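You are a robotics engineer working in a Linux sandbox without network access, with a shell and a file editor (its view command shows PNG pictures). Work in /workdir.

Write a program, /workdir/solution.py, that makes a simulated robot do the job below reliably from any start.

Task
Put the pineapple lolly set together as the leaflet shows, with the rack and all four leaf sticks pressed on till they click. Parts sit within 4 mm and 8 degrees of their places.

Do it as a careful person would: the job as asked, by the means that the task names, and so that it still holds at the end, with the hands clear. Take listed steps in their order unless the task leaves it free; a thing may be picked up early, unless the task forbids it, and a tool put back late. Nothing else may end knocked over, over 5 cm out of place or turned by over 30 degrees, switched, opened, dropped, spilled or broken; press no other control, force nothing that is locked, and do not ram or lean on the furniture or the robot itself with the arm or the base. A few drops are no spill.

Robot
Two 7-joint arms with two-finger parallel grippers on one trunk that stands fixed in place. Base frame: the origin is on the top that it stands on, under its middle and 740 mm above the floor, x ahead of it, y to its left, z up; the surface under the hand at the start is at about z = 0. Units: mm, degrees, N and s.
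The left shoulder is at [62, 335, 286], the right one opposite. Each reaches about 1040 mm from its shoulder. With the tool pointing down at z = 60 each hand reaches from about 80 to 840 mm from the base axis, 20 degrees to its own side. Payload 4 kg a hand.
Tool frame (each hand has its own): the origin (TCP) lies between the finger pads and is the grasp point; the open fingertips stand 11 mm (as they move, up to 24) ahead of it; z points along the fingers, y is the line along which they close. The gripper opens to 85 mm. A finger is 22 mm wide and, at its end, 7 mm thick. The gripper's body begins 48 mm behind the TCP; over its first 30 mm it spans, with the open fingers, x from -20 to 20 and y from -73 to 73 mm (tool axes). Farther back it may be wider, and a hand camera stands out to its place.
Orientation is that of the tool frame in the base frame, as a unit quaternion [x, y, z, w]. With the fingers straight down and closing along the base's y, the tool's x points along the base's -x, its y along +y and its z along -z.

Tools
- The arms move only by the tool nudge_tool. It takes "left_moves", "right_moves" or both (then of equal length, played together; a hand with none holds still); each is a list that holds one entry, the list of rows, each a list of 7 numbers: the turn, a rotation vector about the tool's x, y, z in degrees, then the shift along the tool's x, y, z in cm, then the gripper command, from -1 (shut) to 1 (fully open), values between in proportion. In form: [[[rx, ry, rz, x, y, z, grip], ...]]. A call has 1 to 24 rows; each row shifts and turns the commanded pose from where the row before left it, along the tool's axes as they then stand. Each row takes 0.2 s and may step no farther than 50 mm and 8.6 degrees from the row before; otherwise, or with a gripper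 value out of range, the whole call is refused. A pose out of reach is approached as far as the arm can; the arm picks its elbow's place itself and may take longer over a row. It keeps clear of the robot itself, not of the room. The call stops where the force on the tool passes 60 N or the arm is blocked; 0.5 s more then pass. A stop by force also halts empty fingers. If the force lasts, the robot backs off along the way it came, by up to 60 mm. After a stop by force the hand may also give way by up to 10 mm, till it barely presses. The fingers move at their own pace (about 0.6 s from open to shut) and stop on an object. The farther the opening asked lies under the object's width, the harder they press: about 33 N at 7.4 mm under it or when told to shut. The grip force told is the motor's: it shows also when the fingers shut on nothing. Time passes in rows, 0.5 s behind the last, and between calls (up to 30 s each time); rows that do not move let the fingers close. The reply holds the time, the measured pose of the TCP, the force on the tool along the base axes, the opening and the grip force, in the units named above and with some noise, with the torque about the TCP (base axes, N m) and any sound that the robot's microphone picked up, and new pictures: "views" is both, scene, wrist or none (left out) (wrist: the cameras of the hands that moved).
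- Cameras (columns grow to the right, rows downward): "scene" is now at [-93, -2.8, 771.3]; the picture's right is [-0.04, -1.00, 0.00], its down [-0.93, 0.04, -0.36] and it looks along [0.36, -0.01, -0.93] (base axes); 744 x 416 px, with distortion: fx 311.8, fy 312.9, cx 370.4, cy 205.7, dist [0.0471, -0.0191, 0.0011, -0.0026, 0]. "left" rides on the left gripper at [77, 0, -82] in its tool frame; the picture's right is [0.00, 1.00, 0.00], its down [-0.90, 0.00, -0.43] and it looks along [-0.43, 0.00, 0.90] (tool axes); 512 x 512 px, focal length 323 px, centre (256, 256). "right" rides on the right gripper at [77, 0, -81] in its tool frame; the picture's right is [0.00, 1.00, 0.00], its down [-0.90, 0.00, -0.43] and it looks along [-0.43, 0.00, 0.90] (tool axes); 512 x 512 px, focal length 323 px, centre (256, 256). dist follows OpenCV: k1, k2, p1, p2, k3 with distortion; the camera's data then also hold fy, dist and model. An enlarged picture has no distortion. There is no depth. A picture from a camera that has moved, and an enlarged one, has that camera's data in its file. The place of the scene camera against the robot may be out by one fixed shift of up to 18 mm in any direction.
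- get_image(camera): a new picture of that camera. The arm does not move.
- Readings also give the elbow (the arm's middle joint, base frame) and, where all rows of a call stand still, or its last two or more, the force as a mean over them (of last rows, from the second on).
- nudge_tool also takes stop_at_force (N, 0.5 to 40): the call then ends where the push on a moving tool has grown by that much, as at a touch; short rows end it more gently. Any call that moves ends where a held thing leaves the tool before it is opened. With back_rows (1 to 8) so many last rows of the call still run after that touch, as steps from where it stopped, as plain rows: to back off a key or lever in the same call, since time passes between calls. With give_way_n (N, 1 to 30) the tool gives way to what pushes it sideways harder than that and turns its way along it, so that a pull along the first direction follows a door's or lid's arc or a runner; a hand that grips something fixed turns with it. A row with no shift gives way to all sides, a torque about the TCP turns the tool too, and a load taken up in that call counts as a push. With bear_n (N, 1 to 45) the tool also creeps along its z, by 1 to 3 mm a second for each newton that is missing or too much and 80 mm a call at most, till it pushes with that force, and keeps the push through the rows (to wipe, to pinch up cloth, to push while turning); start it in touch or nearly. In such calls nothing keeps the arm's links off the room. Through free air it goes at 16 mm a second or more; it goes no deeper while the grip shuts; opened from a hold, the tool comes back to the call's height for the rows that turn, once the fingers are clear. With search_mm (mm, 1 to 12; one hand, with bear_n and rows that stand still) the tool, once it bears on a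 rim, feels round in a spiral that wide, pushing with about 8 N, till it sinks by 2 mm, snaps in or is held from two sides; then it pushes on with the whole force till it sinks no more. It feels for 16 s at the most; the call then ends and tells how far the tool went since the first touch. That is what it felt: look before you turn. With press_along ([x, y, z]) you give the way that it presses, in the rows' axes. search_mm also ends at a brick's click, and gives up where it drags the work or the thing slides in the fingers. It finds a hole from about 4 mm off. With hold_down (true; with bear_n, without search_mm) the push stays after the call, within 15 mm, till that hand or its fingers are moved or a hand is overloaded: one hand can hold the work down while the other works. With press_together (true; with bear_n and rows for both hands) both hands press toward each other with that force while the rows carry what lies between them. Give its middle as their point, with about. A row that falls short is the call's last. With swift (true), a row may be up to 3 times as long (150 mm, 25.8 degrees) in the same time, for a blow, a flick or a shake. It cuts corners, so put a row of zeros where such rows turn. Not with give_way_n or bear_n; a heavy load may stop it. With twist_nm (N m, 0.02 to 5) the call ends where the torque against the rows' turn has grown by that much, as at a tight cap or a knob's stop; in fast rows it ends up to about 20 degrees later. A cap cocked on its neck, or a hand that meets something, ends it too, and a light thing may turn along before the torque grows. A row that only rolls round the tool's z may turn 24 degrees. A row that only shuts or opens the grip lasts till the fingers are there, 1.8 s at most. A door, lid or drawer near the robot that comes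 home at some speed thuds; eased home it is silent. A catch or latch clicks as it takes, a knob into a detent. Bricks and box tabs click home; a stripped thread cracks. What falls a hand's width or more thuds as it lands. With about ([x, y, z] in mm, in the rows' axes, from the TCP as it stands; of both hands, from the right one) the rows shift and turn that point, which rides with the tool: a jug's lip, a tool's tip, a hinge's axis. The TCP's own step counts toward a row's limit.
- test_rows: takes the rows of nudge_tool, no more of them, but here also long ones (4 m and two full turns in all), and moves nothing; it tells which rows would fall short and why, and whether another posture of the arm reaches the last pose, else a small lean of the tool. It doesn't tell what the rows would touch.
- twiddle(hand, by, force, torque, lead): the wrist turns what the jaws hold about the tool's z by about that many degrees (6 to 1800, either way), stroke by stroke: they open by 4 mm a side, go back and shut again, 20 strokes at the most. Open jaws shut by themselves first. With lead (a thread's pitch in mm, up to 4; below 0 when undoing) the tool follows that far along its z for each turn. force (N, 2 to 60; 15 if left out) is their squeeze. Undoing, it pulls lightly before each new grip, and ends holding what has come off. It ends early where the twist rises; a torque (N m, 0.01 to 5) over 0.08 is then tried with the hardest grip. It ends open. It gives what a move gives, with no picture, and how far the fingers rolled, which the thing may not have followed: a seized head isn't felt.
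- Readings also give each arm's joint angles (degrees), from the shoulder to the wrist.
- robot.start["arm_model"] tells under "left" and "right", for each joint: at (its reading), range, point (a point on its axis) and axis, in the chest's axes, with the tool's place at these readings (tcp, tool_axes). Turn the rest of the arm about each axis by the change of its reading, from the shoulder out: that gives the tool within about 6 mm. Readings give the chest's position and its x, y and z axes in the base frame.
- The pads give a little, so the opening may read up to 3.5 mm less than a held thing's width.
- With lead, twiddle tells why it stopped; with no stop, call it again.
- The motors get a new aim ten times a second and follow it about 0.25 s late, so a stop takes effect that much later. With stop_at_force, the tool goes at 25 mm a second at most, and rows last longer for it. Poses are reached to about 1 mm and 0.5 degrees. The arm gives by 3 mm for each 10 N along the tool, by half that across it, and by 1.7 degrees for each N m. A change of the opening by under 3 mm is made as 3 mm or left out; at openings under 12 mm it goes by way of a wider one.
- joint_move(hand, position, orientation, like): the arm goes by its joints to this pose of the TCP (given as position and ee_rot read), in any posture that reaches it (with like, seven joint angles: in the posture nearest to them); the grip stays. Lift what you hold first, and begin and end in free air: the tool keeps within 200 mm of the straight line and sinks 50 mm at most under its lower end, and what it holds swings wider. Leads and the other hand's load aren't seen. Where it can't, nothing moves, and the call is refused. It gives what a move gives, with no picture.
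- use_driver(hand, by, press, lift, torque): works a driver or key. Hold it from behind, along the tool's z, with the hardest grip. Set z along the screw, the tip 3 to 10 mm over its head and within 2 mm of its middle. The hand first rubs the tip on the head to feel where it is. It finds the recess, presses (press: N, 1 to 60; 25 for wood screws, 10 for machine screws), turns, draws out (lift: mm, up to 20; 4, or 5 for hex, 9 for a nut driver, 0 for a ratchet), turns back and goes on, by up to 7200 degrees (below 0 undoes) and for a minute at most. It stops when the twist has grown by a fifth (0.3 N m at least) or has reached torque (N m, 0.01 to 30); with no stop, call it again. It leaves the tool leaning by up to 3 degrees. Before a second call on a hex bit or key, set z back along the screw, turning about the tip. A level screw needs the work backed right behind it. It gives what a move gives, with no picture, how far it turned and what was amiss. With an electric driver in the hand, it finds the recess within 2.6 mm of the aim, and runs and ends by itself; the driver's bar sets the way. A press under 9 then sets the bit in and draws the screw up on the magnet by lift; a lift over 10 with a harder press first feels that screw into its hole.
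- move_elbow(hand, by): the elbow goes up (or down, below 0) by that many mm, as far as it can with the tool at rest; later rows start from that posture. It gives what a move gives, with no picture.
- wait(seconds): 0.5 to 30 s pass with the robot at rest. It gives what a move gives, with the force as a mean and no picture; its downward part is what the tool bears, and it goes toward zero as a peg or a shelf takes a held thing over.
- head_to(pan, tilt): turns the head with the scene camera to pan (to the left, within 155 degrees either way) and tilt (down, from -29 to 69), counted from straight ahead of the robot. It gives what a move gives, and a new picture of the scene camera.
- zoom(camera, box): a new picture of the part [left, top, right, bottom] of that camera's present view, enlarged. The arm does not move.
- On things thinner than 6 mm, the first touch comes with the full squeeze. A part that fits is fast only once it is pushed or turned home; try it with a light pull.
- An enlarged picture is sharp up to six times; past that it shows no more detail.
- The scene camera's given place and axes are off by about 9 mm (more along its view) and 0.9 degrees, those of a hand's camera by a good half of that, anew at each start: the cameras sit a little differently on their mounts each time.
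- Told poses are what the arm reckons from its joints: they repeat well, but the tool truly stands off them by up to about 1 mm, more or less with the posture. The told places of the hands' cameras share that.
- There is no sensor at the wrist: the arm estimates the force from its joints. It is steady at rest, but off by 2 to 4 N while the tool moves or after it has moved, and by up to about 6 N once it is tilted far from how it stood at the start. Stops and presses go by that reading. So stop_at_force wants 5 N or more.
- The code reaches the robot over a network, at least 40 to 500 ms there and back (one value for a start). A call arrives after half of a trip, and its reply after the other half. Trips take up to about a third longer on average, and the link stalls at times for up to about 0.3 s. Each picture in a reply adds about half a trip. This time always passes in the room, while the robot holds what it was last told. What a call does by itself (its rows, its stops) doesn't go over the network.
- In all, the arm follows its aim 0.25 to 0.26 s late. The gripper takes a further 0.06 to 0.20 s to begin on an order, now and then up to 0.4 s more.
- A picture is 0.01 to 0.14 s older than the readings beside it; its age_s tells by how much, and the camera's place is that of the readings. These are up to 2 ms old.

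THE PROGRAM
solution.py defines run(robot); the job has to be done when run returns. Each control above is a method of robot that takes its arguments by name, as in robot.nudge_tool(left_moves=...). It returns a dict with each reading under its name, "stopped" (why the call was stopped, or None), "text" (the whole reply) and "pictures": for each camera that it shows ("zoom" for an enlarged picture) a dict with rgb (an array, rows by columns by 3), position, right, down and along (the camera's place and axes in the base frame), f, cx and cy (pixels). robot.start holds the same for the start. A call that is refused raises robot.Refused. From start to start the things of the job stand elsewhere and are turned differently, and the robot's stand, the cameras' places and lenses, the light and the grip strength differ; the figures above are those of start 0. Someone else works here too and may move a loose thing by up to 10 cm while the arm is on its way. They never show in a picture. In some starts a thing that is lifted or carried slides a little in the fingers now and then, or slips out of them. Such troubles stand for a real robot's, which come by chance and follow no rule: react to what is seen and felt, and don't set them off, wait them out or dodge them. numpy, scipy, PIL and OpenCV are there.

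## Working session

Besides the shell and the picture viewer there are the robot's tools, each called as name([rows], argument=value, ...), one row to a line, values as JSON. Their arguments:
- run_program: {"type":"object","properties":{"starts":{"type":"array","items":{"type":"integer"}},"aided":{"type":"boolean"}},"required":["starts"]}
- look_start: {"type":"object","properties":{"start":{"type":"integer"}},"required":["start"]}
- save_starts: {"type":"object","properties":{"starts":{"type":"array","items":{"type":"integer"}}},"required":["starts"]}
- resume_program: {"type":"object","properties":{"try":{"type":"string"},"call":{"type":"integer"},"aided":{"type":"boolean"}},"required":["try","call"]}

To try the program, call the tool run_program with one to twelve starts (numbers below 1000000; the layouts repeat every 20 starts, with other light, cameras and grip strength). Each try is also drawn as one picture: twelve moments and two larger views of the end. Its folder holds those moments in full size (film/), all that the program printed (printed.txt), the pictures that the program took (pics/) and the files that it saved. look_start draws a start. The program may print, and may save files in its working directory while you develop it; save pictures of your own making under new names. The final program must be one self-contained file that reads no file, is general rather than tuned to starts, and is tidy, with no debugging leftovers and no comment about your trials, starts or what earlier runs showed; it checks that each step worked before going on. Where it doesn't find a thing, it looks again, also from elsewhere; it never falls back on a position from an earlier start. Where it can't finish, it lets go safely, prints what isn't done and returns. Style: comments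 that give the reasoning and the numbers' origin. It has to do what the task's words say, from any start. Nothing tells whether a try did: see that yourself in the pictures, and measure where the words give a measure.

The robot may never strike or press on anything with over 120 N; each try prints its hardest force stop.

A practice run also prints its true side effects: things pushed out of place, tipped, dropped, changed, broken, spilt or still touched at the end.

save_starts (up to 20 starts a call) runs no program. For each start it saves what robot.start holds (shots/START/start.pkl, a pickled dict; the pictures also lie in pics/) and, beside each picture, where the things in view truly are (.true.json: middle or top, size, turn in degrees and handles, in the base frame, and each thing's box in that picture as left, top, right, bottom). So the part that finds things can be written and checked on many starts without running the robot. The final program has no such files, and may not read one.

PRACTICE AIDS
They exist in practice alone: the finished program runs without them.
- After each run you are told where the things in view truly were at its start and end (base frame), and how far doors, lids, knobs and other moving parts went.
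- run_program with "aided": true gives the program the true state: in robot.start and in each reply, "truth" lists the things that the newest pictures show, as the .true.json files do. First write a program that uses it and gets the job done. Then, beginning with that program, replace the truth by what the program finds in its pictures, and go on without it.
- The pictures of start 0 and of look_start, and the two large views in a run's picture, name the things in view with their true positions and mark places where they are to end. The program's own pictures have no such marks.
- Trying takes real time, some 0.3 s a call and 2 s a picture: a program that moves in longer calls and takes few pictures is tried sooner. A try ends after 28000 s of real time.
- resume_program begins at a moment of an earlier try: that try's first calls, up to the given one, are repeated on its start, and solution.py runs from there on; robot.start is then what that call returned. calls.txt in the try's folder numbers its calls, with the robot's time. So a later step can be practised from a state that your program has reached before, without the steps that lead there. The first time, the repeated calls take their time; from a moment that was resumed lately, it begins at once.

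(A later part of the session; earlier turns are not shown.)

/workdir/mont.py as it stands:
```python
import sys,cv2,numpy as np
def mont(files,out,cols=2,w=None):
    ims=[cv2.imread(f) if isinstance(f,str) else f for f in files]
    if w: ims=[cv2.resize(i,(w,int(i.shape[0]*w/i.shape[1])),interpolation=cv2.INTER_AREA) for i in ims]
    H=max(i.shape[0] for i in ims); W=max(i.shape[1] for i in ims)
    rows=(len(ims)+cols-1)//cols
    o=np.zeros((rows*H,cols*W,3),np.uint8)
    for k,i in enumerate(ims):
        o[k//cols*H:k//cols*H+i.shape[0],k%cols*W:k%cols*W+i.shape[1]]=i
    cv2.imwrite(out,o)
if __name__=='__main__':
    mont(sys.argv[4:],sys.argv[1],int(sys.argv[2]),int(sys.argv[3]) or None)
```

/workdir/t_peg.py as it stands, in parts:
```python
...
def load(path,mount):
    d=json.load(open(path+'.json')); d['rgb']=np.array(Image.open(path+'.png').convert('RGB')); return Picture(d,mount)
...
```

```bash
cd /workdir && cat > t_cast.py <<'E'
"""statistics of the start pictures: cast, exposure, grain, sharpness"""
import glob,cv2,numpy as np,pickle,os,re
def stats(f):
    im=cv2.imread(f)[:,:,::-1].astype(np.float32)
    b=cv2.blur(im,(5,5))
    ok=(b.min(2)>8)&(b.max(2)<245)
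    rg,bg=np.log((b[...,0]+1)/(b[...,1]+1)),np.log((b[...,2]+1)/(b[...,1]+1))
    g=im.mean(2)
    hp=g-cv2.GaussianBlur(g,(0,0),1.2)
    gx=np.hypot(cv2.Sobel(g,cv2.CV_32F,1,0),cv2.Sobel(g,cv2.CV_32F,0,1)); gb=cv2.GaussianBlur(g,(0,0),2); gy=np.hypot(cv2.Sobel(gb,cv2.CV_32F,1,0),cv2.Sobel(gb,cv2.CV_32F,0,1))
    e=gy>np.percentile(gy,98)
    return np.median(rg[ok]),np.median(bg[ok]),np.median(g),(im.max(2)>=253).mean(),1.48*np.median(abs(hp)),np.percentile(gx[e]/gy[e],80)
files={}
for d in glob.glob('shots/*'): files[int(d.split('/')[1])]=d+'/pics/000_%s.png'
for d in glob.glob('runs/*'):
    if d[5:8] in('021','024','028','033','034'): files.setdefault(int(d.split('start')[1]),d+'/pics/000_%s.png')
S={(s,c):stats(f%c) for s,f in files.items() for c in('scene','left','right') if os.path.exists(f%c)}
pickle.dump((files,S),open('tmp/cast.pkl','wb'))
np.set_printoptions(precision=2,suppress=True,linewidth=200)
print(len(files),'cols: log r/g, log b/g, median, clipped, grain, sharp')
for c in('scene','left','right'):
    A=np.array([v for k,v in S.items() if k[1]==c]); print(c); print(np.percentile(A,[0,2,10,50,90,98,100],axis=0))
for i,n in enumerate('rg bg med clip grain sharp'.split()):
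    o=sorted(S,key=lambda k:S[k][i]); print(n,'low',[f'{s}{c[0]}:{S[s,c][i]:.2f}' for s,c in o[:6]],'high',[f'{s}{c[0]}:{S[s,c][i]:.2f}' for s,c in o[-8:]])
E
python3 t_cast.py
```

```text
222 cols: log r/g, log b/g, median, clipped, grain, sharp
scene
[[ -0.19  -0.26  86.33   0.     0.67   2.42]
 [  0.01  -0.23  97.95   0.     0.68   2.51]
 [  0.04  -0.2  104.33   0.     0.76   2.58]
 [  0.08  -0.16 117.83   0.     1.22   2.86]
 [  0.12  -0.12 141.     0.     2.     3.14]
 [  0.14  -0.09 152.19   0.02   2.16   3.21]
 [  0.23  -0.05 164.     0.05   2.28   3.26]]
left
[[ -0.06  -0.22  75.33   0.     0.63   2.01]
 [ -0.03  -0.21  85.61   0.     0.75   2.09]
 [  0.01  -0.19  92.     0.     0.88   2.29]
 [  0.06  -0.16 109.5    0.     1.31   2.85]
 [  0.11  -0.11 129.97   0.     2.35   3.32]
 [  0.13  -0.09 147.05   0.01   2.67   3.57]
 [  0.16  -0.06 181.     0.27   2.99   3.67]]
right
[[ -0.05  -0.39  70.67   0.     0.57   1.85]
 [ -0.02  -0.23  84.81   0.     0.6    1.99]
 [  0.01  -0.21  93.03   0.     0.7    2.12]
 [  0.06  -0.17 109.67   0.     1.23   2.59]
 [  0.1   -0.12 130.63   0.     2.01   3.13]
 [  0.14  -0.1  145.11   0.02   2.33   3.3 ]
 [  0.43  -0.09 166.67   0.12   2.75   3.42]]
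rg low ['12s:-0.19', '1106l:-0.06', '1026r:-0.05', '1125l:-0.05', '52r:-0.05', '100r:-0.04'] high ['73s:0.15', '107s:0.16', '1065l:0.16', '1120r:0.16', '4l:0.16', '1005s:0.18', '1114s:0.23', '660248r:0.43']
bg low ['660248r:-0.39', '1114s:-0.26', '1128r:-0.26', '1005s:-0.26', '73s:-0.25', '1084r:-0.25'] high ['35l:-0.09', '402217s:-0.08', '1013s:-0.08', '1125l:-0.08', '1000l:-0.07', '119l:-0.07', '1021l:-0.06', '12s:-0.05']
med low ['1041r:70.67', '1135l:75.33', '123r:79.00', '1119r:81.00', '47l:81.00', '1064l:82.00'] high ['1116s:154.00', '1122s:154.00', '1005r:155.33', '660248l:156.33', '1122l:158.67', '115s:164.00', '1061r:166.67', '1016l:181.00']
clip low ['1096s:0.00', '1096l:0.00', '1096r:0.00', '3s:0.00', '3l:0.00', '3r:0.00'] high ['1025s:0.03', '1081s:0.05', '1005r:0.05', '660248r:0.11', '1083r:0.12', '1122l:0.14', '660248l:0.16', '1016l:0.27']
grain low ['1113r:0.57', '1115r:0.57', '1035r:0.57', '16r:0.58', '1053r:0.59', '1121r:0.60'] high ['1107l:2.63', '1134l:2.67', '1135l:2.67', '1133l:2.68', '1037l:2.71', '1125r:2.75', '52l:2.92', '1073l:2.99']
sharp low ['1093r:1.85', '19r:1.94', '113r:1.95', '38r:1.96', '104r:1.98', '1020r:1.99'] high ['1112l:3.45', '1010l:3.49', '574314l:3.56', '1077l:3.58', '1027l:3.59', '1067l:3.61', '1013l:3.62', '15l:3.67']
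```

```bash
cd /workdir && python3 - <<'E'
import pickle,cv2,numpy as np
from mont import mont
files,S=pickle.load(open('tmp/cast.pkl','rb'))
L=[(12,'scene'),(1114,'scene'),(1081,'scene'),(1016,'left'),(1122,'left'),(1083,'right'),(1041,'right'),(1061,'right'),(1106,'left'),(1135,'left')]
ims=[]
for s,c in L:
    im=cv2.imread(files[s]%c)
    if c=='scene': im=im[:,164:580]
    im=cv2.resize(im,(250,250),interpolation=cv2.INTER_AREA); cv2.putText(im,f'{s}{c[0]}',(5,18),0,0.6,(0,0,255),2); ims.append(im)
mont(ims,'tmp/m.jpg',5)
E
```

```text
(no output)
```

View /workdir/tmp/m.jpg

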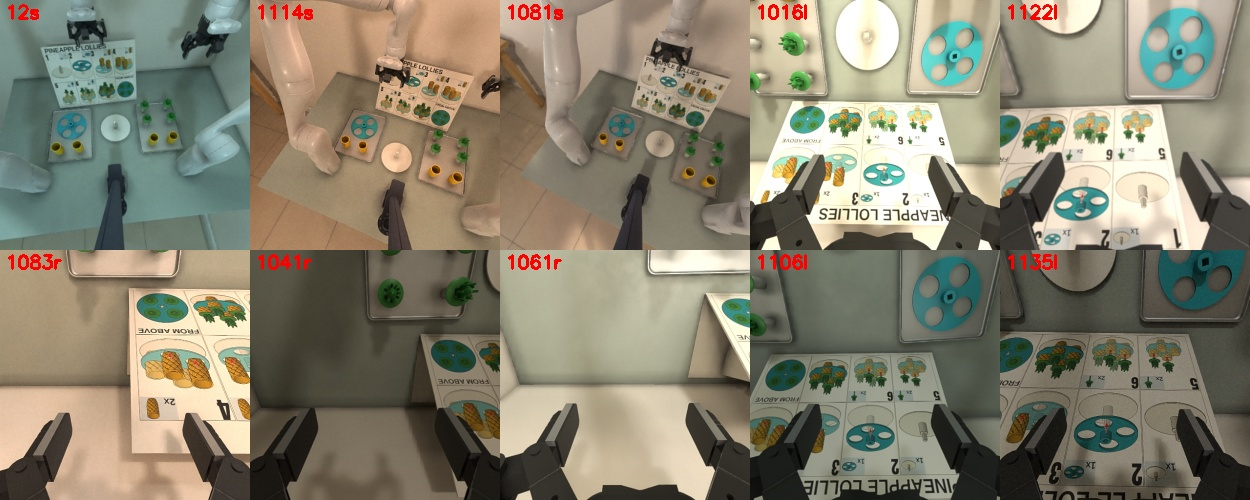

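```bash
cd /workdir && cat > t_wb.py <<'E'
import glob,cv2,numpy as np,os
np.set_printoptions(precision=2,suppress=True,linewidth=220)
def grey(im):
    b=cv2.blur(im,(5,5)); ok=(b.min(2)>10)&(b.max(2)<245)
    c=np.median(b[ok]/b[ok].mean(1,keepdims=True),axis=0); return c
def shares(im):
    r,g,b=cv2.split(im); m=im.max(2)+8
    return {'rack':(np.minimum(g,b)-r)/m,'mould':(np.minimum(r,g)-b)/m,'stick':(g-np.maximum(r,b))/m}
bins=np.arange(0,0.91,0.05); H={}
drift=[]
for d in sorted(glob.glob('runs/03[34]*')+glob.glob('runs/028*')):
    for cam in('left','right','zoom'):
        fs=[f for f in sorted(glob.glob(f'{d}/pics/*_{cam}.png')) if not os.path.basename(f).startswith('000')]
        if cam=='zoom': fs=fs[:1]
        ims=[cv2.imread(f)[:,:,::-1].astype(np.float32) for f in fs[::2]]
        c=grey(ims[0])
        if cam!='zoom':
            C=np.array([grey(i) for i in ims]); drift.append((*(np.log(C[:,[0,2]]/C[:,1:2])-np.log(c[[0,2]]/c[1])).mean(0),*np.log(C[:,[0,2]]/C[:,1:2]).std(0), np.std([np.median(i) for i in ims])))
        for im in ims:
            for mode,x in(('raw',im),('bal',im/c.astype(np.float32))):
                for k,s in shares(x[::2,::2]).items():
                    key=('head' if cam=='zoom' else 'wrist',k,mode); H[key]=H.get(key,0)+np.histogram(s,bins)[0]/s.size/len(ims)
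print('drift',np.percentile(drift,[0,50,100],axis=0))
print('bins ',' '.join(f'{b:5.2f}' for b in bins[:-1]))
for k in sorted(H): print(*k,'\n     ',' '.join(f'{v:5.0f}' for v in H[k]*(1e4 if k[0]=='head' else 1e3)/(36 if k[0]=='head' else 7.2)))
E
python3 t_wb.py
```

```text
drift [[-0.01 -0.01  0.    0.    2.6 ]
 [ 0.    0.    0.01  0.01  7.44]
 [ 0.02  0.01  0.02  0.01 13.29]]
bins   0.00  0.05  0.10  0.15  0.20  0.25  0.30  0.35  0.40  0.45  0.50  0.55  0.60  0.65  0.70  0.75  0.80  0.85
head mould bal 
       2434   341    52    29    29    30    27    26    28    28    28    31    24    10     0     0     0     0
head mould raw 
        266  1979  4834  2173   134    35    38    36    38    34    34    32    27     7     0     0     0     0
head rack bal 
       3384   126    16    16    22    28    10    13    21    45    85    23     2     1     1     0     0     0
head rack raw 
         37    16    18    19    13     9    10    13    17    26    40    46    28     3     1     1     0     0
head stick bal 
       1859    23    13    11     9    13    21    26    31    30    12     5     2     1     1     0     0     0
head stick raw 
       2040   209    56    19    10    13    19    24    34    25    18     7     3     1     1     0     0     0
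wrist mould bal 
       2326   358    84    39    36    40    30    29    40    52    74    86    58    32     2     0     0     0
wrist mould raw 
        474  1984  4202  1820   209    47    50    43    45    57    90    91    63    23     2     0     0     0
wrist rack bal 
       2871   112    23    20    25    39    38    55    86   152   245    68     9     2     0     0     0     0
wrist rack raw 
         90    28    24    28    28    29    34    45    68    98   133   134    76    12     4     1     0     0
wrist stick bal 
       1593    35    17    13    12    17    27    42    80   101    46    16     6     2     1     0     0     0
wrist stick raw 
       1943   374    68    28    18    18    27    40    74    79    62    28     8     2     1     0     0     0
```

```bash
cd /workdir && ls && wc -l src/*.py solution.py && cat src/a_head.py src/b_vision.py
```

```text
build.py
dataset.py
kin.py
lg.sh
meas.py
meas2.py
meas3.py
mont.py
pic.py
pics
plib.py
probe_lib.py
runs
shots
solution.py
src
start0
summ.py
t_cast.py
t_dbg.py
t_held.py
t_held2.py
t_held3.py
t_hov.py
t_lie.py
t_mc.py
t_moved.py
t_ov.py
t_peg.py
t_peg2.py
t_peg3.py
t_plan.py
t_prof.py
t_prof2.py
t_rack.py
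t_rel.py
t_vis.py
t_wb.py
tmp
   147 src/a_head.py
   454 src/b_vision.py
   243 src/c_arm.py
   741 src/d_job.py
    24 src/x_drop.py
    52 src/z_dev.py
  1565 solution.py
  3226 total
"""Put the pineapple lolly set together: rack onto the stand, four moulds into the rack, a leaf stick onto each.

The head camera finds the parts roughly. A wrist camera then measures each part by fitting its known outline to the
edges in a picture: where it stands, how it sits in the fingers, and where its seat is. Held part and seat are
measured with the same camera, so that most of that camera's error cancels. Presses go by force and are confirmed by
the click. Units are mm, degrees and N; a pose is a 4 x 4 matrix in the base frame unless it says otherwise.
"""
import itertools
from functools import partial

import cv2
import numpy as np
from scipy.ndimage import gaussian_filter1d
from scipy.optimize import least_squares, minimize
from scipy.spatial import cKDTree
from scipy.spatial.transform import Rotation

# The set, as measured in close wrist pictures. A part's origin lies on its axis: in the top face of the stand's foot,
# in the top face of the rack's disc, in the mould's rim, and level with the upper edge of the stick's cap.
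STAND_RADIUS, FOOT_TOP, SHOULDER_TOP, PEG_TOP = 76.0, 9.0, 44.0, 70.0
PEG_HALF, PEG_TOP_HALF, PEG_CHAMFER = 5.0, 3.0, 2.0
RACK_RADIUS, RACK_THICK, HUB_RADIUS, HUB_HEIGHT = 74.9, 5.0, 13.0, 19.0
HOLE_OFFSET, HOLE_RADIUS = 46.0, 21.9  # the four holes lie on the diagonals of the hub's square
RIM_RADIUS, BORE_RADIUS, MOULD_LENGTH = 20.9, 18.0, 72.0
CAP_RADIUS, CAP_THICK, CAP_DOME = 23.0, 2.5, 2.5
CROWN_RADIUS, CROWN_HEIGHT, STEM_LENGTH = 15.0, 38.0, 57.5
HOLDER_RADIUS, HOLDER_TOP, TRAY_FLOOR = 9.0, 58.0, 4.0
# The convex turned bodies that they are made of, as (height, radius).
MOULD_BODY = np.array([(0, RIM_RADIUS), (-30, 21.3), (-42, 21.3), (-52, 20.4), (-62, 18.2), (-MOULD_LENGTH, 15.0)])
CAP_BODY = np.array([(CAP_DOME, 15.0), (0, CAP_RADIUS), (-CAP_THICK, CAP_RADIUS), (-8, 16.0)])
STEM_BODY = np.array([(-8, 3.7), (-52, 3.7), (-STEM_LENGTH, 2.0)])
CROWN_BODY = np.array([(CAP_DOME, 10.0), (20, 13.0), (32, 12.0), (CROWN_HEIGHT, 4.0)])
DISC_BODY = np.array([(0, RACK_RADIUS), (-RACK_THICK, RACK_RADIUS)])
HUB_BODY = np.array([(HUB_HEIGHT, HUB_RADIUS), (0, HUB_RADIUS)])
BODIES = {'rack': (DISC_BODY, HUB_BODY), 'mould': (MOULD_BODY,), 'stick': (CAP_BODY, STEM_BODY, CROWN_BODY)}

# Height of each origin while the part waits on its tray, and once it is in its place.
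WAITING = {'stand': FOOT_TOP, 'rack': TRAY_FLOOR + RACK_THICK, 'mould': TRAY_FLOOR + MOULD_LENGTH, 'stick': 65.5}
SEATED = {'rack': SHOULDER_TOP + RACK_THICK, 'mould': FOOT_TOP + MOULD_LENGTH,
          'stick': FOOT_TOP + MOULD_LENGTH + CAP_THICK}
# How far each part reaches above and below its origin, and what the jaws read when they have it (hub, rim, crown).
ABOVE = {'rack': HUB_HEIGHT, 'mould': 0.0, 'stick': CROWN_HEIGHT}
BELOW = {'rack': RACK_THICK, 'mould': MOULD_LENGTH, 'stick': STEM_LENGTH}
HALF_WAY = {'rack': 0.0, 'mould': -34.0, 'stick': 3.0}  # the middle of what shows of it
GRIP_WIDTH = {'rack': 26.0, 'mould': 41.0, 'stick': 24.5}

LEAFLET_HALF, LEAFLET_DEPTH, LEAFLET_TOP = 210.0, 190.0, 265.0  # it leans away from the robot, against the wall
TABLE_MIDDLE = np.array([290.0, 50.0, 30.0])  # of the part of the table between the robot and the leaflet
RIGHT_WALL = -500.0  # the nearest that the wall on the right stands: 165 outside the shoulder
# The tallest thing, a seated crown, ends at 124. A shelf at about 740 hangs over the wrist, which rides 310 above
# the TCP and is 45 thick, so the hands travel between these two.
TALLEST, TRAVEL_HEIGHT, PARK_HEIGHT = 125.0, 200.0, 260.0
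WRIST_TO_TCP = 310.0
CAMERA, CAMERA_PITCH = np.array([77.0, 0.0, -82.0]), 25.5  # in the tool frame, and how far it looks toward the fingers

X, Y, Z = np.eye(3)


class Trouble(Exception):
    """A step did not work; the job takes stock and tries it again."""


# ---------------------------------------------------------------- geometry

def turn(axis, degrees):
    return Rotation.from_rotvec(np.asarray(axis) * degrees, degrees=True).as_matrix()


def turn_of(matrix):
    return Rotation.from_matrix(matrix).as_rotvec(degrees=True)


def frame(origin=(0, 0, 0), axes=np.eye(3)):
    pose = np.eye(4)
    pose[:3, :3], pose[:3, 3] = axes, origin
    return pose


def upright(place, height, yaw=0.0):
    return frame([place[0], place[1], height], turn(Z, yaw))


def shifted(pose, by):
    return frame(pose[:3, 3] + by, pose[:3, :3])


def stepped(pose, step):
    """The pose after a shift and a turn (six numbers) along its own axes."""
    return pose @ frame(step[:3], turn(np.asarray(step[3:]), 1.0))


def carry(pose, points):
    return np.asarray(points) @ pose[:3, :3].T + pose[:3, 3]


def inverse(pose):
    return np.linalg.inv(pose)


def unit(vectors):
    return vectors / np.maximum(np.linalg.norm(vectors, axis=-1, keepdims=True), 1e-9)


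def wrapped(degrees, period=360.0):
    return (degrees + period / 2) % period - period / 2


def bearing(vector):
    return np.degrees(np.arctan2(vector[1], vector[0]))


def yaw_of(pose):
    """Taken from the y axis, which stays level when the tool leans."""
    return wrapped(bearing(pose[:2, 1]) - 90)


def tilt_of(pose):
    return np.degrees(np.arccos(np.clip(pose[2, 2], -1, 1)))


def framed(origin, axis, across):
    """The frame whose z is `axis`, with its y as near to `across` as may be."""
    x = unit(np.cross(across, axis))
    return frame(origin, np.column_stack([x, np.cross(axis, x), axis]))


def spun(pose, yaw):
    """A nearly upright pose, turned about its own z to that yaw."""
    return framed(pose[:3, 3], pose[:3, 2], turn(Z, yaw) @ Y)


def apart(a, b):
    """Distance and angle between two poses."""
    return np.linalg.norm(a[:3, 3] - b[:3, 3]), np.linalg.norm(turn_of(a[:3, :3].T @ b[:3, :3]))


def spokes(count):
    angles = np.linspace(0, 2 * np.pi, count, endpoint=False)
    return np.column_stack([np.cos(angles), np.sin(angles), np.zeros(count)])


def pointing_down(yaw=0.0, lean=0.0):
    """Tool axes with the camera on the side opposite `yaw`; a lean moves the wrist toward `yaw`."""
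    return turn(Z, yaw) @ turn(Y, lean) @ np.diag([-1.0, 1.0, -1.0])


HOLES = HOLE_OFFSET * spokes(8)[1::2]


# ---------------------------------------------------------------- seeing

class Picture:
    """A picture without distortion. `mount` (six numbers) corrects the camera's told pose.

    `fingers` are clouds of points, each a convex piece of the gripper, that may hide things.
    """

    def __init__(self, data, mount=np.zeros(6), fingers=()):
        axes = Rotation.from_matrix(np.column_stack([data['right'], data['down'], data['along']])).as_matrix()
        self.told = frame(data['position'], axes)
        self.pose = stepped(self.told, mount)
        self.f = data['f']
        self.centre = np.array([data['cx'], data['cy']]) - 0.5  # array indices count from the first pixel's middle
        rgb = data['rgb'].astype(np.float32)
        red, green, blue = cv2.split(rgb)
        self.size = np.array(red.shape[::-1])
        self.free = ~self.covered(fingers)
        # How much of each part's own colour a pixel has. As a share of its brightness that is about 0.6 on the parts,
        # in sun or shade, and under 0.25 (yellow, in warm light) or 0.1 on the table and the trays.
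        self.level = {'stand': rgb.mean(2), 'rack': np.minimum(green, blue) - red,
                      'mould': np.minimum(red, green) - blue, 'stick': green - np.maximum(red, blue)}
        self.mask = {kind: (self.level[kind] > share * (rgb.max(2) + 8)).astype(np.float32)
                     for kind, share in (('rack', 0.3), ('mould', 0.4), ('stick', 0.24))}

    @property
    def eye(self):
        return self.pose[:3, 3]

    def project(self, points, camera=None):
        local = carry(inverse(self.pose if camera is None else camera), points)
        return self.centre + self.f * local[..., :2] / np.maximum(local[..., 2:], 1.0)

    def pixel_size(self, points):
        return np.maximum((points - self.eye) @ self.pose[:3, 2], 1.0) / self.f

    def shows(self, pixels, margin=0):
        return ((pixels >= margin) & (pixels <= self.size - 1 - margin)).all(-1)

    def reveals(self, points):
        pixels = self.project(points)
        columns, rows = pixels.round().clip(0, self.size - 1).astype(int).T
        return self.shows(pixels, 3) & self.free[rows, columns]

    def ray(self, pixel):
        return unit(self.pose[:3, :3] @ np.append((np.asarray(pixel) - self.centre) / self.f, 1.0))

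    def at_height(self, pixel, height):
        ray = self.ray(pixel)
        return self.eye + ray * (height - self.eye[2]) / ray[2]

    def covered(self, shapes):
        """The pixels that these convex shapes take up."""
        image = np.zeros(self.size[::-1], np.uint8)
        for shape in shapes:
            ahead = shape[(shape - self.eye) @ self.pose[:3, 2] > 10]
            if len(ahead):
                cv2.fillConvexPoly(image, cv2.convexHull((8 * self.project(ahead)).astype(np.int32)), 1, shift=3)
        return image.view(bool)

    def plan_view(self, image, low, high, height, step):
        """The image laid onto a level plane: rows run along x and columns along y, from `low` to `high`."""
        xs, ys = np.meshgrid(np.arange(low[0], high[0], step), np.arange(low[1], high[1], step), indexing='ij')
        return sample(image, self.project(np.dstack([xs, ys, np.full_like(xs, height)])))


def sample(image, pixels):
    """Values at a two-dimensional array of pixels; NaN outside the picture."""
    return cv2.remap(image, pixels.astype(np.float32), None, cv2.INTER_LINEAR, borderValue=np.nan)


def ring(radius, count, centre=(0, 0, 0), hole=False):
    """Points on a level circle, their tangents, and the directions that lead off the part."""
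    out = spokes(count)
    return radius * out + centre, np.cross(Z, out), -out if hole else out


def sharp_arc(eye, radius, count, **where):
    """The part of a top face's round edge whose wall is out of sight; a wall in deep shade blurs the rest."""
    points, tangents, outward = ring(radius, count, **where)
    sharp = ((eye - points) * outward).sum(1) < 0
    return points[sharp], tangents[sharp], outward[sharp]


def body_points(body, count=48):
    return (body[:, 1, None, None] * spokes(count) + body[:, 0, None, None] * Z).reshape(-1, 3)


def part_shapes(kind, pose, margin=0.0):
    """Points round each convex piece of a part, grown by `margin`."""
    grown = [np.vstack([body + [margin, margin], body + [-margin, margin]]) if margin else body
             for body in BODIES[kind]]
    return [carry(pose, body_points(body, 16)) for body in grown]


def sighted(eye, points):
    """Points as seen from `eye`, on a plane through the origin that faces it."""
    across = np.linalg.svd(eye[None])[2][1:]
    return ((points - eye) @ across.T * (eye @ eye / ((eye - points) @ eye))[:, None]).astype(np.float32)


def silhouette(eye, body, spacing=1.3, beside=()):
    """Evenly spaced points round a convex body as seen from `eye`, with tangents and outward directions.

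    Points that overlap the bodies `beside` it are left out: those have the same colour.
    """
    points = body_points(body)
    corners = points[cv2.convexHull(sighted(eye, points), returnPoints=False)[:, 0]]
    corners = np.vstack([corners, corners[:1]])
    run = np.append(0, np.linalg.norm(np.diff(sighted(eye, corners), axis=0), axis=1).cumsum())
    even = np.column_stack([np.interp(np.arange(0, run[-1], spacing), run, values) for values in corners.T])
    free = np.ones(len(even), bool)
    for other in beside:
        hull = cv2.convexHull(sighted(eye, body_points(other)))
        free &= [cv2.pointPolygonTest(hull, point, True) < -0.7 for point in sighted(eye, even).tolist()]
    return even[free], unit(np.roll(even, -1, 0) - np.roll(even, 1, 0))[free], unit(even - points.mean(0))[free]


def outline(kind, eye, whole):
    """Points, tangents and outward directions of the edges seen from `eye`, all in the part's frame.

    `whole` adds the part's lower end, which a holder or the rack hides when it stands in one.
    """
    if kind == 'stand':
        pieces = [ring(STAND_RADIUS, 160)]
    elif kind == 'rack':
        pieces = [sharp_arc(eye, RACK_RADIUS, 160)]
        pieces += [sharp_arc(eye, HOLE_RADIUS, 64, centre=hole, hole=True) for hole in HOLES]
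    elif kind == 'mould':
        pieces = [silhouette(eye, MOULD_BODY) if whole else sharp_arc(eye, RIM_RADIUS, 90)]
        if eye[2] > 0.25 * np.linalg.norm(eye):
            pieces.append(ring(BORE_RADIUS, 90, hole=True))
    else:
        pieces = [silhouette(eye, CAP_BODY, beside=(CROWN_BODY, STEM_BODY))]
        if whole:
            pieces.append(silhouette(eye, STEM_BODY, 0.8, beside=(CAP_BODY,)))
    return [np.vstack(column) for column in zip(*pieces)]


def find_edges(picture, kind, pose, reach, whole):
    """For each outline point, the nearest steep fall of the part's colour within `reach` mm across the outline.

    Returns the points that have one (part's frame), those pixels, the directions across, and the count in view.
    """
    local, tangents, outward = outline(kind, carry(inverse(pose), picture.eye), whole)
    in_view = picture.reveals(carry(pose, local))
    local, tangents, outward = local[in_view], tangents[in_view], outward[in_view]
    if len(local) < 10:
        return local[:0], np.zeros((0, 2)), np.zeros((0, 2)), len(local)
    points = carry(pose, local)
    pixels = picture.project(points)
    across = unit(picture.project(carry(pose, local + 0.1 * tangents)) - pixels)[:, ::-1] * [1, -1]
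    across *= np.sign(((picture.project(carry(pose, local + 0.1 * outward)) - pixels) * across).sum(1))[:, None]
    span = max(reach / np.median(picture.pixel_size(points)), 2.0)
    offsets = np.arange(-span - 3, span + 3.1, 0.5)
    profile = sample(picture.level[kind], pixels[:, None] + offsets[None, :, None] * across[:, None])
    fall = np.nan_to_num(-2 * gaussian_filter1d(profile, 1.8, axis=1, order=1, mode='nearest'))
    peaks = np.zeros_like(fall)
    peaks[:, 1:-1] = fall[:, 1:-1] * (fall[:, 1:-1] >= fall[:, 2:]) * (fall[:, 1:-1] > fall[:, :-2])
    peaks *= np.clip(1 - 0.6 * (offsets / span) ** 2, 0, 1) * (abs(offsets) <= span)
    rows, best = np.arange(len(local)), peaks.argmax(1).clip(1, len(offsets) - 2)
    before, peak, after = fall[rows, best - 1], fall[rows, best], fall[rows, best + 1]
    found = offsets[best] + 0.25 * (before - after) / np.minimum(before - 2 * peak + after, -1e-6)
    good = (peaks[rows, best] > 0) & (peak > 2.5)  # grey levels a pixel; grain alone stays under that
< truncated lines 362-400 >
...olerance = np.maximum(0.8 if whole else 0.4, 0.7 * scale)
        support = (abs(errors(step)) < tolerance).sum() / sum(each[3] for each in edges)
    return stepped(guess, step), support


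STANDING = (10, 10, 2, 0.01, 0.01, 0.01)  # the slack of a round part that stands upright at a known height
RACK_FLAT = (10, 10, 2, 0.01, 0.01, 10)


def fit_held(picture, kind, expected, tool):
    """The pose of a part in the fingers, and its support.

    Its weight may draw it out along its axis; to move it sideways or swivel it takes a knock. One view hardly tells a
    swivel from a change of distance, so such a pose has to fit clearly better to be believed.
    """
    level = frame(axes=turn(Z, yaw_of(inverse(expected) @ tool)))  # y along the jaws, whatever the part's own turn
    guesses = [((0, 0, 0), True), *[((0, 0, -slide), True) for slide in (5, 10, 15, 20)], ((0, 0, 0), False)]
    guesses += [((swivel, sideways, -slide), False)
                for swivel in (0, -10, 10, -22, 22) for sideways in (-5, 5) for slide in (0, 9)]
    best = -1.0, 0.0, expected
    for (swivel, sideways, slide), straight in guesses:
        guess = stepped(expected @ level, [sideways, 0, slide, 0, swivel, 0]) @ inverse(level)
        if straight:
            slack, reaches = (1.5, 1.5, 3, 0.3, 0.3, 3), (4, 2.5, 1.5, 1)
        else:
            slack, reaches = (4, 4, 5, 5, 5, 5) if kind == 'rack' else (4, 1.5, 5, 1, 5, 0.01), (6, 4, 2.5, 1.5, 1)
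        pose, support = fit([picture], kind, guess, slack, reaches, whole=True)
        moved = inverse(expected) @ pose
        score = support - 0.03 * min(tilt_of(moved), 7) - 0.01 * np.linalg.norm(moved[:2, 3]) - 0.003 * abs(moved[2, 3])
        if score > best[0]:
            best = score, support, pose
        if best[1] > 0.7:
            break
    return best[2], best[1]


def round_places(picture, kind, near, reach, height, step=1.5):
    """Places within `reach` of `near` where a part's circle shows at that height, the clearest first."""
    radius = {'stand': STAND_RADIUS, 'rack': RACK_RADIUS, 'mould': (RIM_RADIUS + BORE_RADIUS) / 2,
              'stick': CAP_RADIUS}[kind]
    border = int((radius + 8) / step) + 1
    low = np.asarray(near[:2]) - reach - border * step
    view = lambda image: picture.plan_view(image, low, 2 * np.asarray(near[:2]) - low, height, step)
    level, mask = view(picture.level[kind]), view(picture.mask.get(kind, picture.level[kind]))
    count = len(level) - 2 * border

    def around(image, offset):
        row, column = border + np.round(offset[:2] / step).astype(int)
        return image[row:row + count, column:column + count]

    votes = np.zeros((count, count), np.float32)
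    for out in spokes(32):
        if kind == 'stand':  # white against the grey table
            votes += around(level, (radius - 4) * out) > 1.15 * around(level, (radius + 4) * out)
        elif kind == 'mould':  # a rim that is brighter than the bore, and mostly than what lies outside
            rim = np.where(around(mask, radius * out) > 0.5, around(level, radius * out), np.nan)
            votes += 0.6 * (rim > 1.15 * around(level, (radius - 4) * out))
            votes += 0.4 * (rim > 1.3 * around(level, (radius + 4) * out))
        else:
            votes += (around(mask, (radius - 3.5) * out) > 0.5) & (around(mask, (radius + 3.5) * out) < 0.5)
    votes = cv2.GaussianBlur(votes / 32, (0, 0), 1.5 / step)
    peaks = np.argwhere((votes > 0.35) & (votes == cv2.dilate(votes, np.ones((15, 15)))))
    return [low + (border + peak) * step for peak in sorted(peaks, key=lambda peak: -votes[tuple(peak)])[:6]]


def rack_yaw(picture, pose):
    """The turn, within a quarter, that puts the most of the rack's colour between its holes and the least in them."""
    band = np.vstack([radius * spokes(180)[None] for radius in (36, 46, 56)])
    seen = np.nan_to_num(sample(picture.mask['rack'], picture.project(carry(pose, band))), nan=0.4).mean(0)
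    return np.degrees(np.angle((seen * np.exp(4j * np.radians(np.arange(0, 360, 2)))).sum())) / 4


def find_standing(picture, kind, near, reach, height):
    """The poses of the upright parts of one kind within `reach` of a place, the nearest first."""
    found = []
    for place in [near, *round_places(picture, kind, near, reach, height)]:
        if kind == 'rack':
            yaw = rack_yaw(picture, upright(place, height))
            pose, support = fit([picture], kind, upright(place, height, yaw), RACK_FLAT)
        else:
            pose, support = fit([picture], kind, upright(place, height), STANDING)
        note('standing', kind, pose, support)
        if support > 0.4 and abs(pose[2, 3] - height) < 7:
            found.append(pose)
    return sorted(found, key=lambda pose: np.linalg.norm(pose[:2, 3] - near[:2]))


def peg_edges(picture, pose, eye):
    """The visible edges of the square peg as pairs of pixels, and their lengths. `eye` decides what is visible."""
    corners = np.array([[1, 1, 0], [-1, 1, 0], [-1, -1, 0], [1, -1, 0.0]])
    top = PEG_TOP_HALF * corners + (PEG_TOP - FOOT_TOP) * Z
    neck, root = (PEG_HALF * corners + (height - FOOT_TOP) * Z for height in (PEG_TOP - PEG_CHAMFER, SHOULDER_TOP))
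    facing = [(eye - root[i]) @ (corners[i] + corners[i - 1]) > 0 for i in range(4)]
    edges = [pair for i in range(4) for pair in ((top[i], top[i - 1]), (neck[i], neck[i - 1]), (top[i], neck[i]))]
    edges += [(root[i], root[i - 1]) for i in range(4) if facing[i]]
    edges += [(root[i], neck[i]) for i in range(4) if facing[i] or facing[(i + 1) % 4]]
    return picture.project(carry(pose, edges))


def points_along(ends, shares):
    return ends[:, :1] + np.asarray(shares)[None, :, None] * (ends[:, 1:] - ends[:, :1])


def find_peg(picture, place):
    """The stand's pose from an enlarged picture of its peg, and the share of the peg's edges that bear it out.

    The peg is white on white, so its edges are faint and of either sign: the slope across each is averaged along it.
    A search through all turns, with the slopes capped so that no hard shadow outvotes the rest, precedes the fit.
    """
    size = picture.pixel_size(np.append(place[:2], PEG_TOP))
    bright = np.log(picture.level['stand'] + 5)
    slopes = [cv2.Sobel(cv2.GaussianBlur(bright, (0, 0), 0.2 / size), cv2.CV_32F, *order) / (8 * size)
              for order in ((1, 0), (0, 1))]
    shifts = np.dstack(np.meshgrid(*[np.arange(-2.0, 2.1, 0.2) / size] * 2)).reshape(-1, 1, 2)
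    candidates = []
    for yaw in np.arange(0, 90, 2.0):
        pose = upright(place, FOOT_TOP, yaw)
        ends = peg_edges(picture, pose, carry(inverse(pose), picture.eye))
        run, along = ends[:, 1] - ends[:, 0], points_along(ends, np.linspace(0.08, 0.92, 12)).reshape(1, -1, 2)
        dx, dy = (np.nan_to_num(sample(slope, along + shifts)).reshape(len(shifts), -1, 12) for slope in slopes)
        strength = np.tanh(abs(np.median(dx * unit(run)[:, 1:] - dy * unit(run)[:, :1], axis=2)) / 0.08)
        scores = strength @ np.minimum(np.linalg.norm(run, axis=1) * size, 10)
        top = picture.project(np.append(place[:2], PEG_TOP)) + shifts[scores.argmax(), 0]
        candidates.append((scores.max(), *picture.at_height(top, PEG_TOP)[:2], yaw))
    found = np.array(max(candidates)[1:])
    eye = carry(inverse(upright(found, FOOT_TOP, found[2])), picture.eye)
    edges_at = lambda values: peg_edges(picture, upright(values, FOOT_TOP, values[2]), eye)
    for reach in (0.7, 0.5, 0.3):
        ends = edges_at(found)
        across = np.repeat(unit(ends[:, 1] - ends[:, 0])[:, ::-1] * [1, -1], 2, axis=0)  # each edge in two halves
        halves = points_along(ends, np.linspace(0.12, 0.88, 32)).reshape(-1, 16, 2)
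        offsets = np.arange(-reach / size - 3, reach / size + 3, 0.25)
        pixels = halves[:, :, None] + offsets[:, None] * across[:, None, None]
        profile = sample(bright, pixels.reshape(-1, len(offsets), 2)).reshape(-1, 16, len(offsets)).mean(1)
        steep = np.nan_to_num(abs(gaussian_filter1d(profile, 4, order=1, mode='nearest')))
        steep = steep * (abs(offsets) < reach / size)
        seen = halves.mean(1) + offsets[steep.argmax(1), None] * across
        weights = np.minimum(steep.max(1) / 0.0025, 1)  # full from a slope of 1 % a pixel
        middles = lambda values: points_along(edges_at(values), (0.304, 0.696)).reshape(-1, 2)  # of the halves
        errors = lambda values: size * ((middles(values) - seen) * across).sum(1)
        found = least_squares(lambda values: weights * errors(values), found, loss='cauchy', f_scale=0.08).x
    return upright(found, FOOT_TOP, found[2]), (weights * (abs(errors(found)) < 0.12)).mean()


def fit_mount(views, rack):
    """The wrist camera's mounting error that makes several views of the resting rack agree, and what is left over."""

    def errors(unknown):
        pose = stepped(rack, unknown[6:])
        return np.concatenate([misfit(picture, pose, edges, stepped(picture.told, unknown[:6]))
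                               for picture, edges in views])

    # The mount is out by some 5 mm (more along the view) and half a degree; the rack lies level at a known height.
    slack = np.array([5, 5, 8, 0.5, 0.5, 0.5, 50, 50, 0.5, 0.1, 0.1, 10])
    result = least_squares(lambda unknown: np.append(errors(unknown) / 5, unknown / slack / 5), np.zeros(12),
                           loss='soft_l1', f_scale=0.2)
    return result.x[:6], stepped(rack, result.x[6:]), np.percentile(abs(errors(result.x)), 80)


def find_leaflet(picture):
    """The leaflet's frame: the middle of its foot, which is the one long edge between dark table and bright paper."""
    low, step, best = np.array([300.0, -500.0]), 3.0, (0.0, None)
    view = np.nan_to_num(picture.plan_view(picture.level['stand'], low, (640, 560), 0.0, step))
    rise = np.clip(np.log(np.roll(view, -2, 0) + 5) - np.log(np.roll(view, 2, 0) + 5), -0.25, 0.25)[:-2]
    for yaw in range(-8, 9):
        line = np.zeros((31, int(2 * LEAFLET_HALF / step) + 1), np.float32)
        columns = np.arange(line.shape[1])
        line[np.round(15 - (columns - columns.mean()) * np.tan(np.radians(yaw))).astype(int), columns] = 1
        score = cv2.filter2D(rise, -1, line, borderType=cv2.BORDER_CONSTANT)[2:]
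        peak = np.unravel_index(score.argmax(), score.shape)
        if score[peak] > best[0]:
            best = score[peak], upright(low + (np.array(peak) + [2, 0]) * step, 0.0, yaw)
    return best[1]


def colour_patches(picture, kind, known):
    """The pixels of each patch of a part's colour on the table, leaving out those that the `known` shapes cover."""
    mask = cv2.morphologyEx(picture.mask[kind].astype(np.uint8), cv2.MORPH_CLOSE, np.ones((3, 3)))
    mask = cv2.morphologyEx(mask * ~picture.covered(known), cv2.MORPH_OPEN, np.ones((3, 3)))
    count, labels, stats, middles = cv2.connectedComponentsWithStats(mask)
    patches = []
    for label in range(1, count):
        place = picture.at_height(middles[label], 30.0)
        area = stats[label, cv2.CC_STAT_AREA] * picture.pixel_size(place) ** 2
        # The smallest view of a part, a stick from the side, has about 1300 mm2. The table ends 650 to either side.
        if area > 400 and -50 < place[0] < 680 and abs(place[1]) < 680:
            patches.append(np.argwhere(labels == label)[:, ::-1])
    return patches


def crossing(eyes, rays):
    """The point nearest to several lines of sight, and the most that one of them misses it by."""
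    across = [np.eye(3) - np.outer(ray, ray) for ray in rays]
    point = np.linalg.solve(sum(across) + 1e-6 * np.eye(3), sum(matrix @ eye for matrix, eye in zip(across, eyes)))
    return point, max(np.linalg.norm(matrix @ (point - eye)) for matrix, eye in zip(across, eyes))


def find_fallen(pictures, kind, near, known):
    """The pose of the part nearest to a place, however it lies, and how well it covers its patches (0 to 1).

    The pictures are from different sides. The lines of sight to the part's colour cross near its middle; from there
    its model is turned every way until it covers the same pixels. What the `known` shapes cover does not count.
    """
    views = [(picture, patches, picture.free & ~picture.covered(known)) for picture in pictures
             if (patches := colour_patches(picture, kind, known))]
    if len(views) < 2:
        return None, 0.0
    eyes, options = [view[0].eye for view in views], []
    for patches in itertools.product(*[view[1] for view in views]):
        point, miss = crossing(eyes, [view[0].ray(patch.mean(0)) for view, patch in zip(views, patches)])
        cost = 4 * miss + np.linalg.norm(point[:2] - near[:2]) + 4 * abs(point[2] - point[2].clip(0, 130))
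        options.append((cost, point, patches))
    _, middle, patches = min(options, key=lambda option: option[0])
    seen = [np.zeros(view[2].shape, np.uint8) for view in views]
    for image, patch in zip(seen, patches):  # a rack's holes and a mould's dark bore are filled in
        if kind == 'stick':
            image[patch[:, 1], patch[:, 0]] = 1
        else:
            cv2.fillConvexPoly(image, cv2.convexHull(patch.astype(np.int32)), 1)
    shapes = part_shapes(kind, np.eye(4))

    def pose_at(values):
        axis = unit(values[3:])
        return framed(values[:3] - HALF_WAY[kind] * axis, axis, np.cross(Z, axis) + 0.01 * Y)

    def mismatch(values):
        pose, both, either = pose_at(values), 0, 1
        for (picture, _, free), image in zip(views, seen):
            model = picture.covered([carry(pose, shape) for shape in shapes])
            both += np.count_nonzero(model & image.view(bool) & free)
            either += np.count_nonzero((model | image.view(bool)) & free)
        return 1 - both / either

    rises = (90, 70) if kind == 'rack' else (90, 60, 20, 0, -20, -90)
    starts = [np.append(middle, 50 * turn(Z, yaw) @ turn(Y, -rise) @ X)  # at length 50 the six are alike in scale
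              for rise in rises for yaw in range(0, 360, 20 if abs(rise) < 90 else 360)]
    starts.sort(key=mismatch)
    # A part's two ends look much alike, so the best start that points the other way is followed up too.
    starts = starts[:2] + [start for start in starts if start[3:] @ starts[0][3:] < 0][:1]
    results = [minimize(mismatch, start, method='Nelder-Mead',
                        options={'initial_simplex': start + np.vstack([np.zeros(6), 7 * np.eye(6)]), 'maxfev': 260})
               for start in starts]
    best = min(results, key=lambda result: result.fun)
    pose, pictures = pose_at(best.x), [view[0] for view in views]
    if kind == 'rack':
        pose = stepped(pose, [0, 0, 0, 0, 0, rack_yaw(pictures[0], pose)])
    slack = (3, 3, 3, 4, 4, 8 if kind == 'rack' else 0.01)
    exact, support = fit(pictures, kind, pose, slack, (4, 2.5, 1.5, 1), whole=True)
    note('lying', kind, pose, 1 - best.fun, exact, support)
    return exact if support > 0.35 else pose, 1 - best.fun
```

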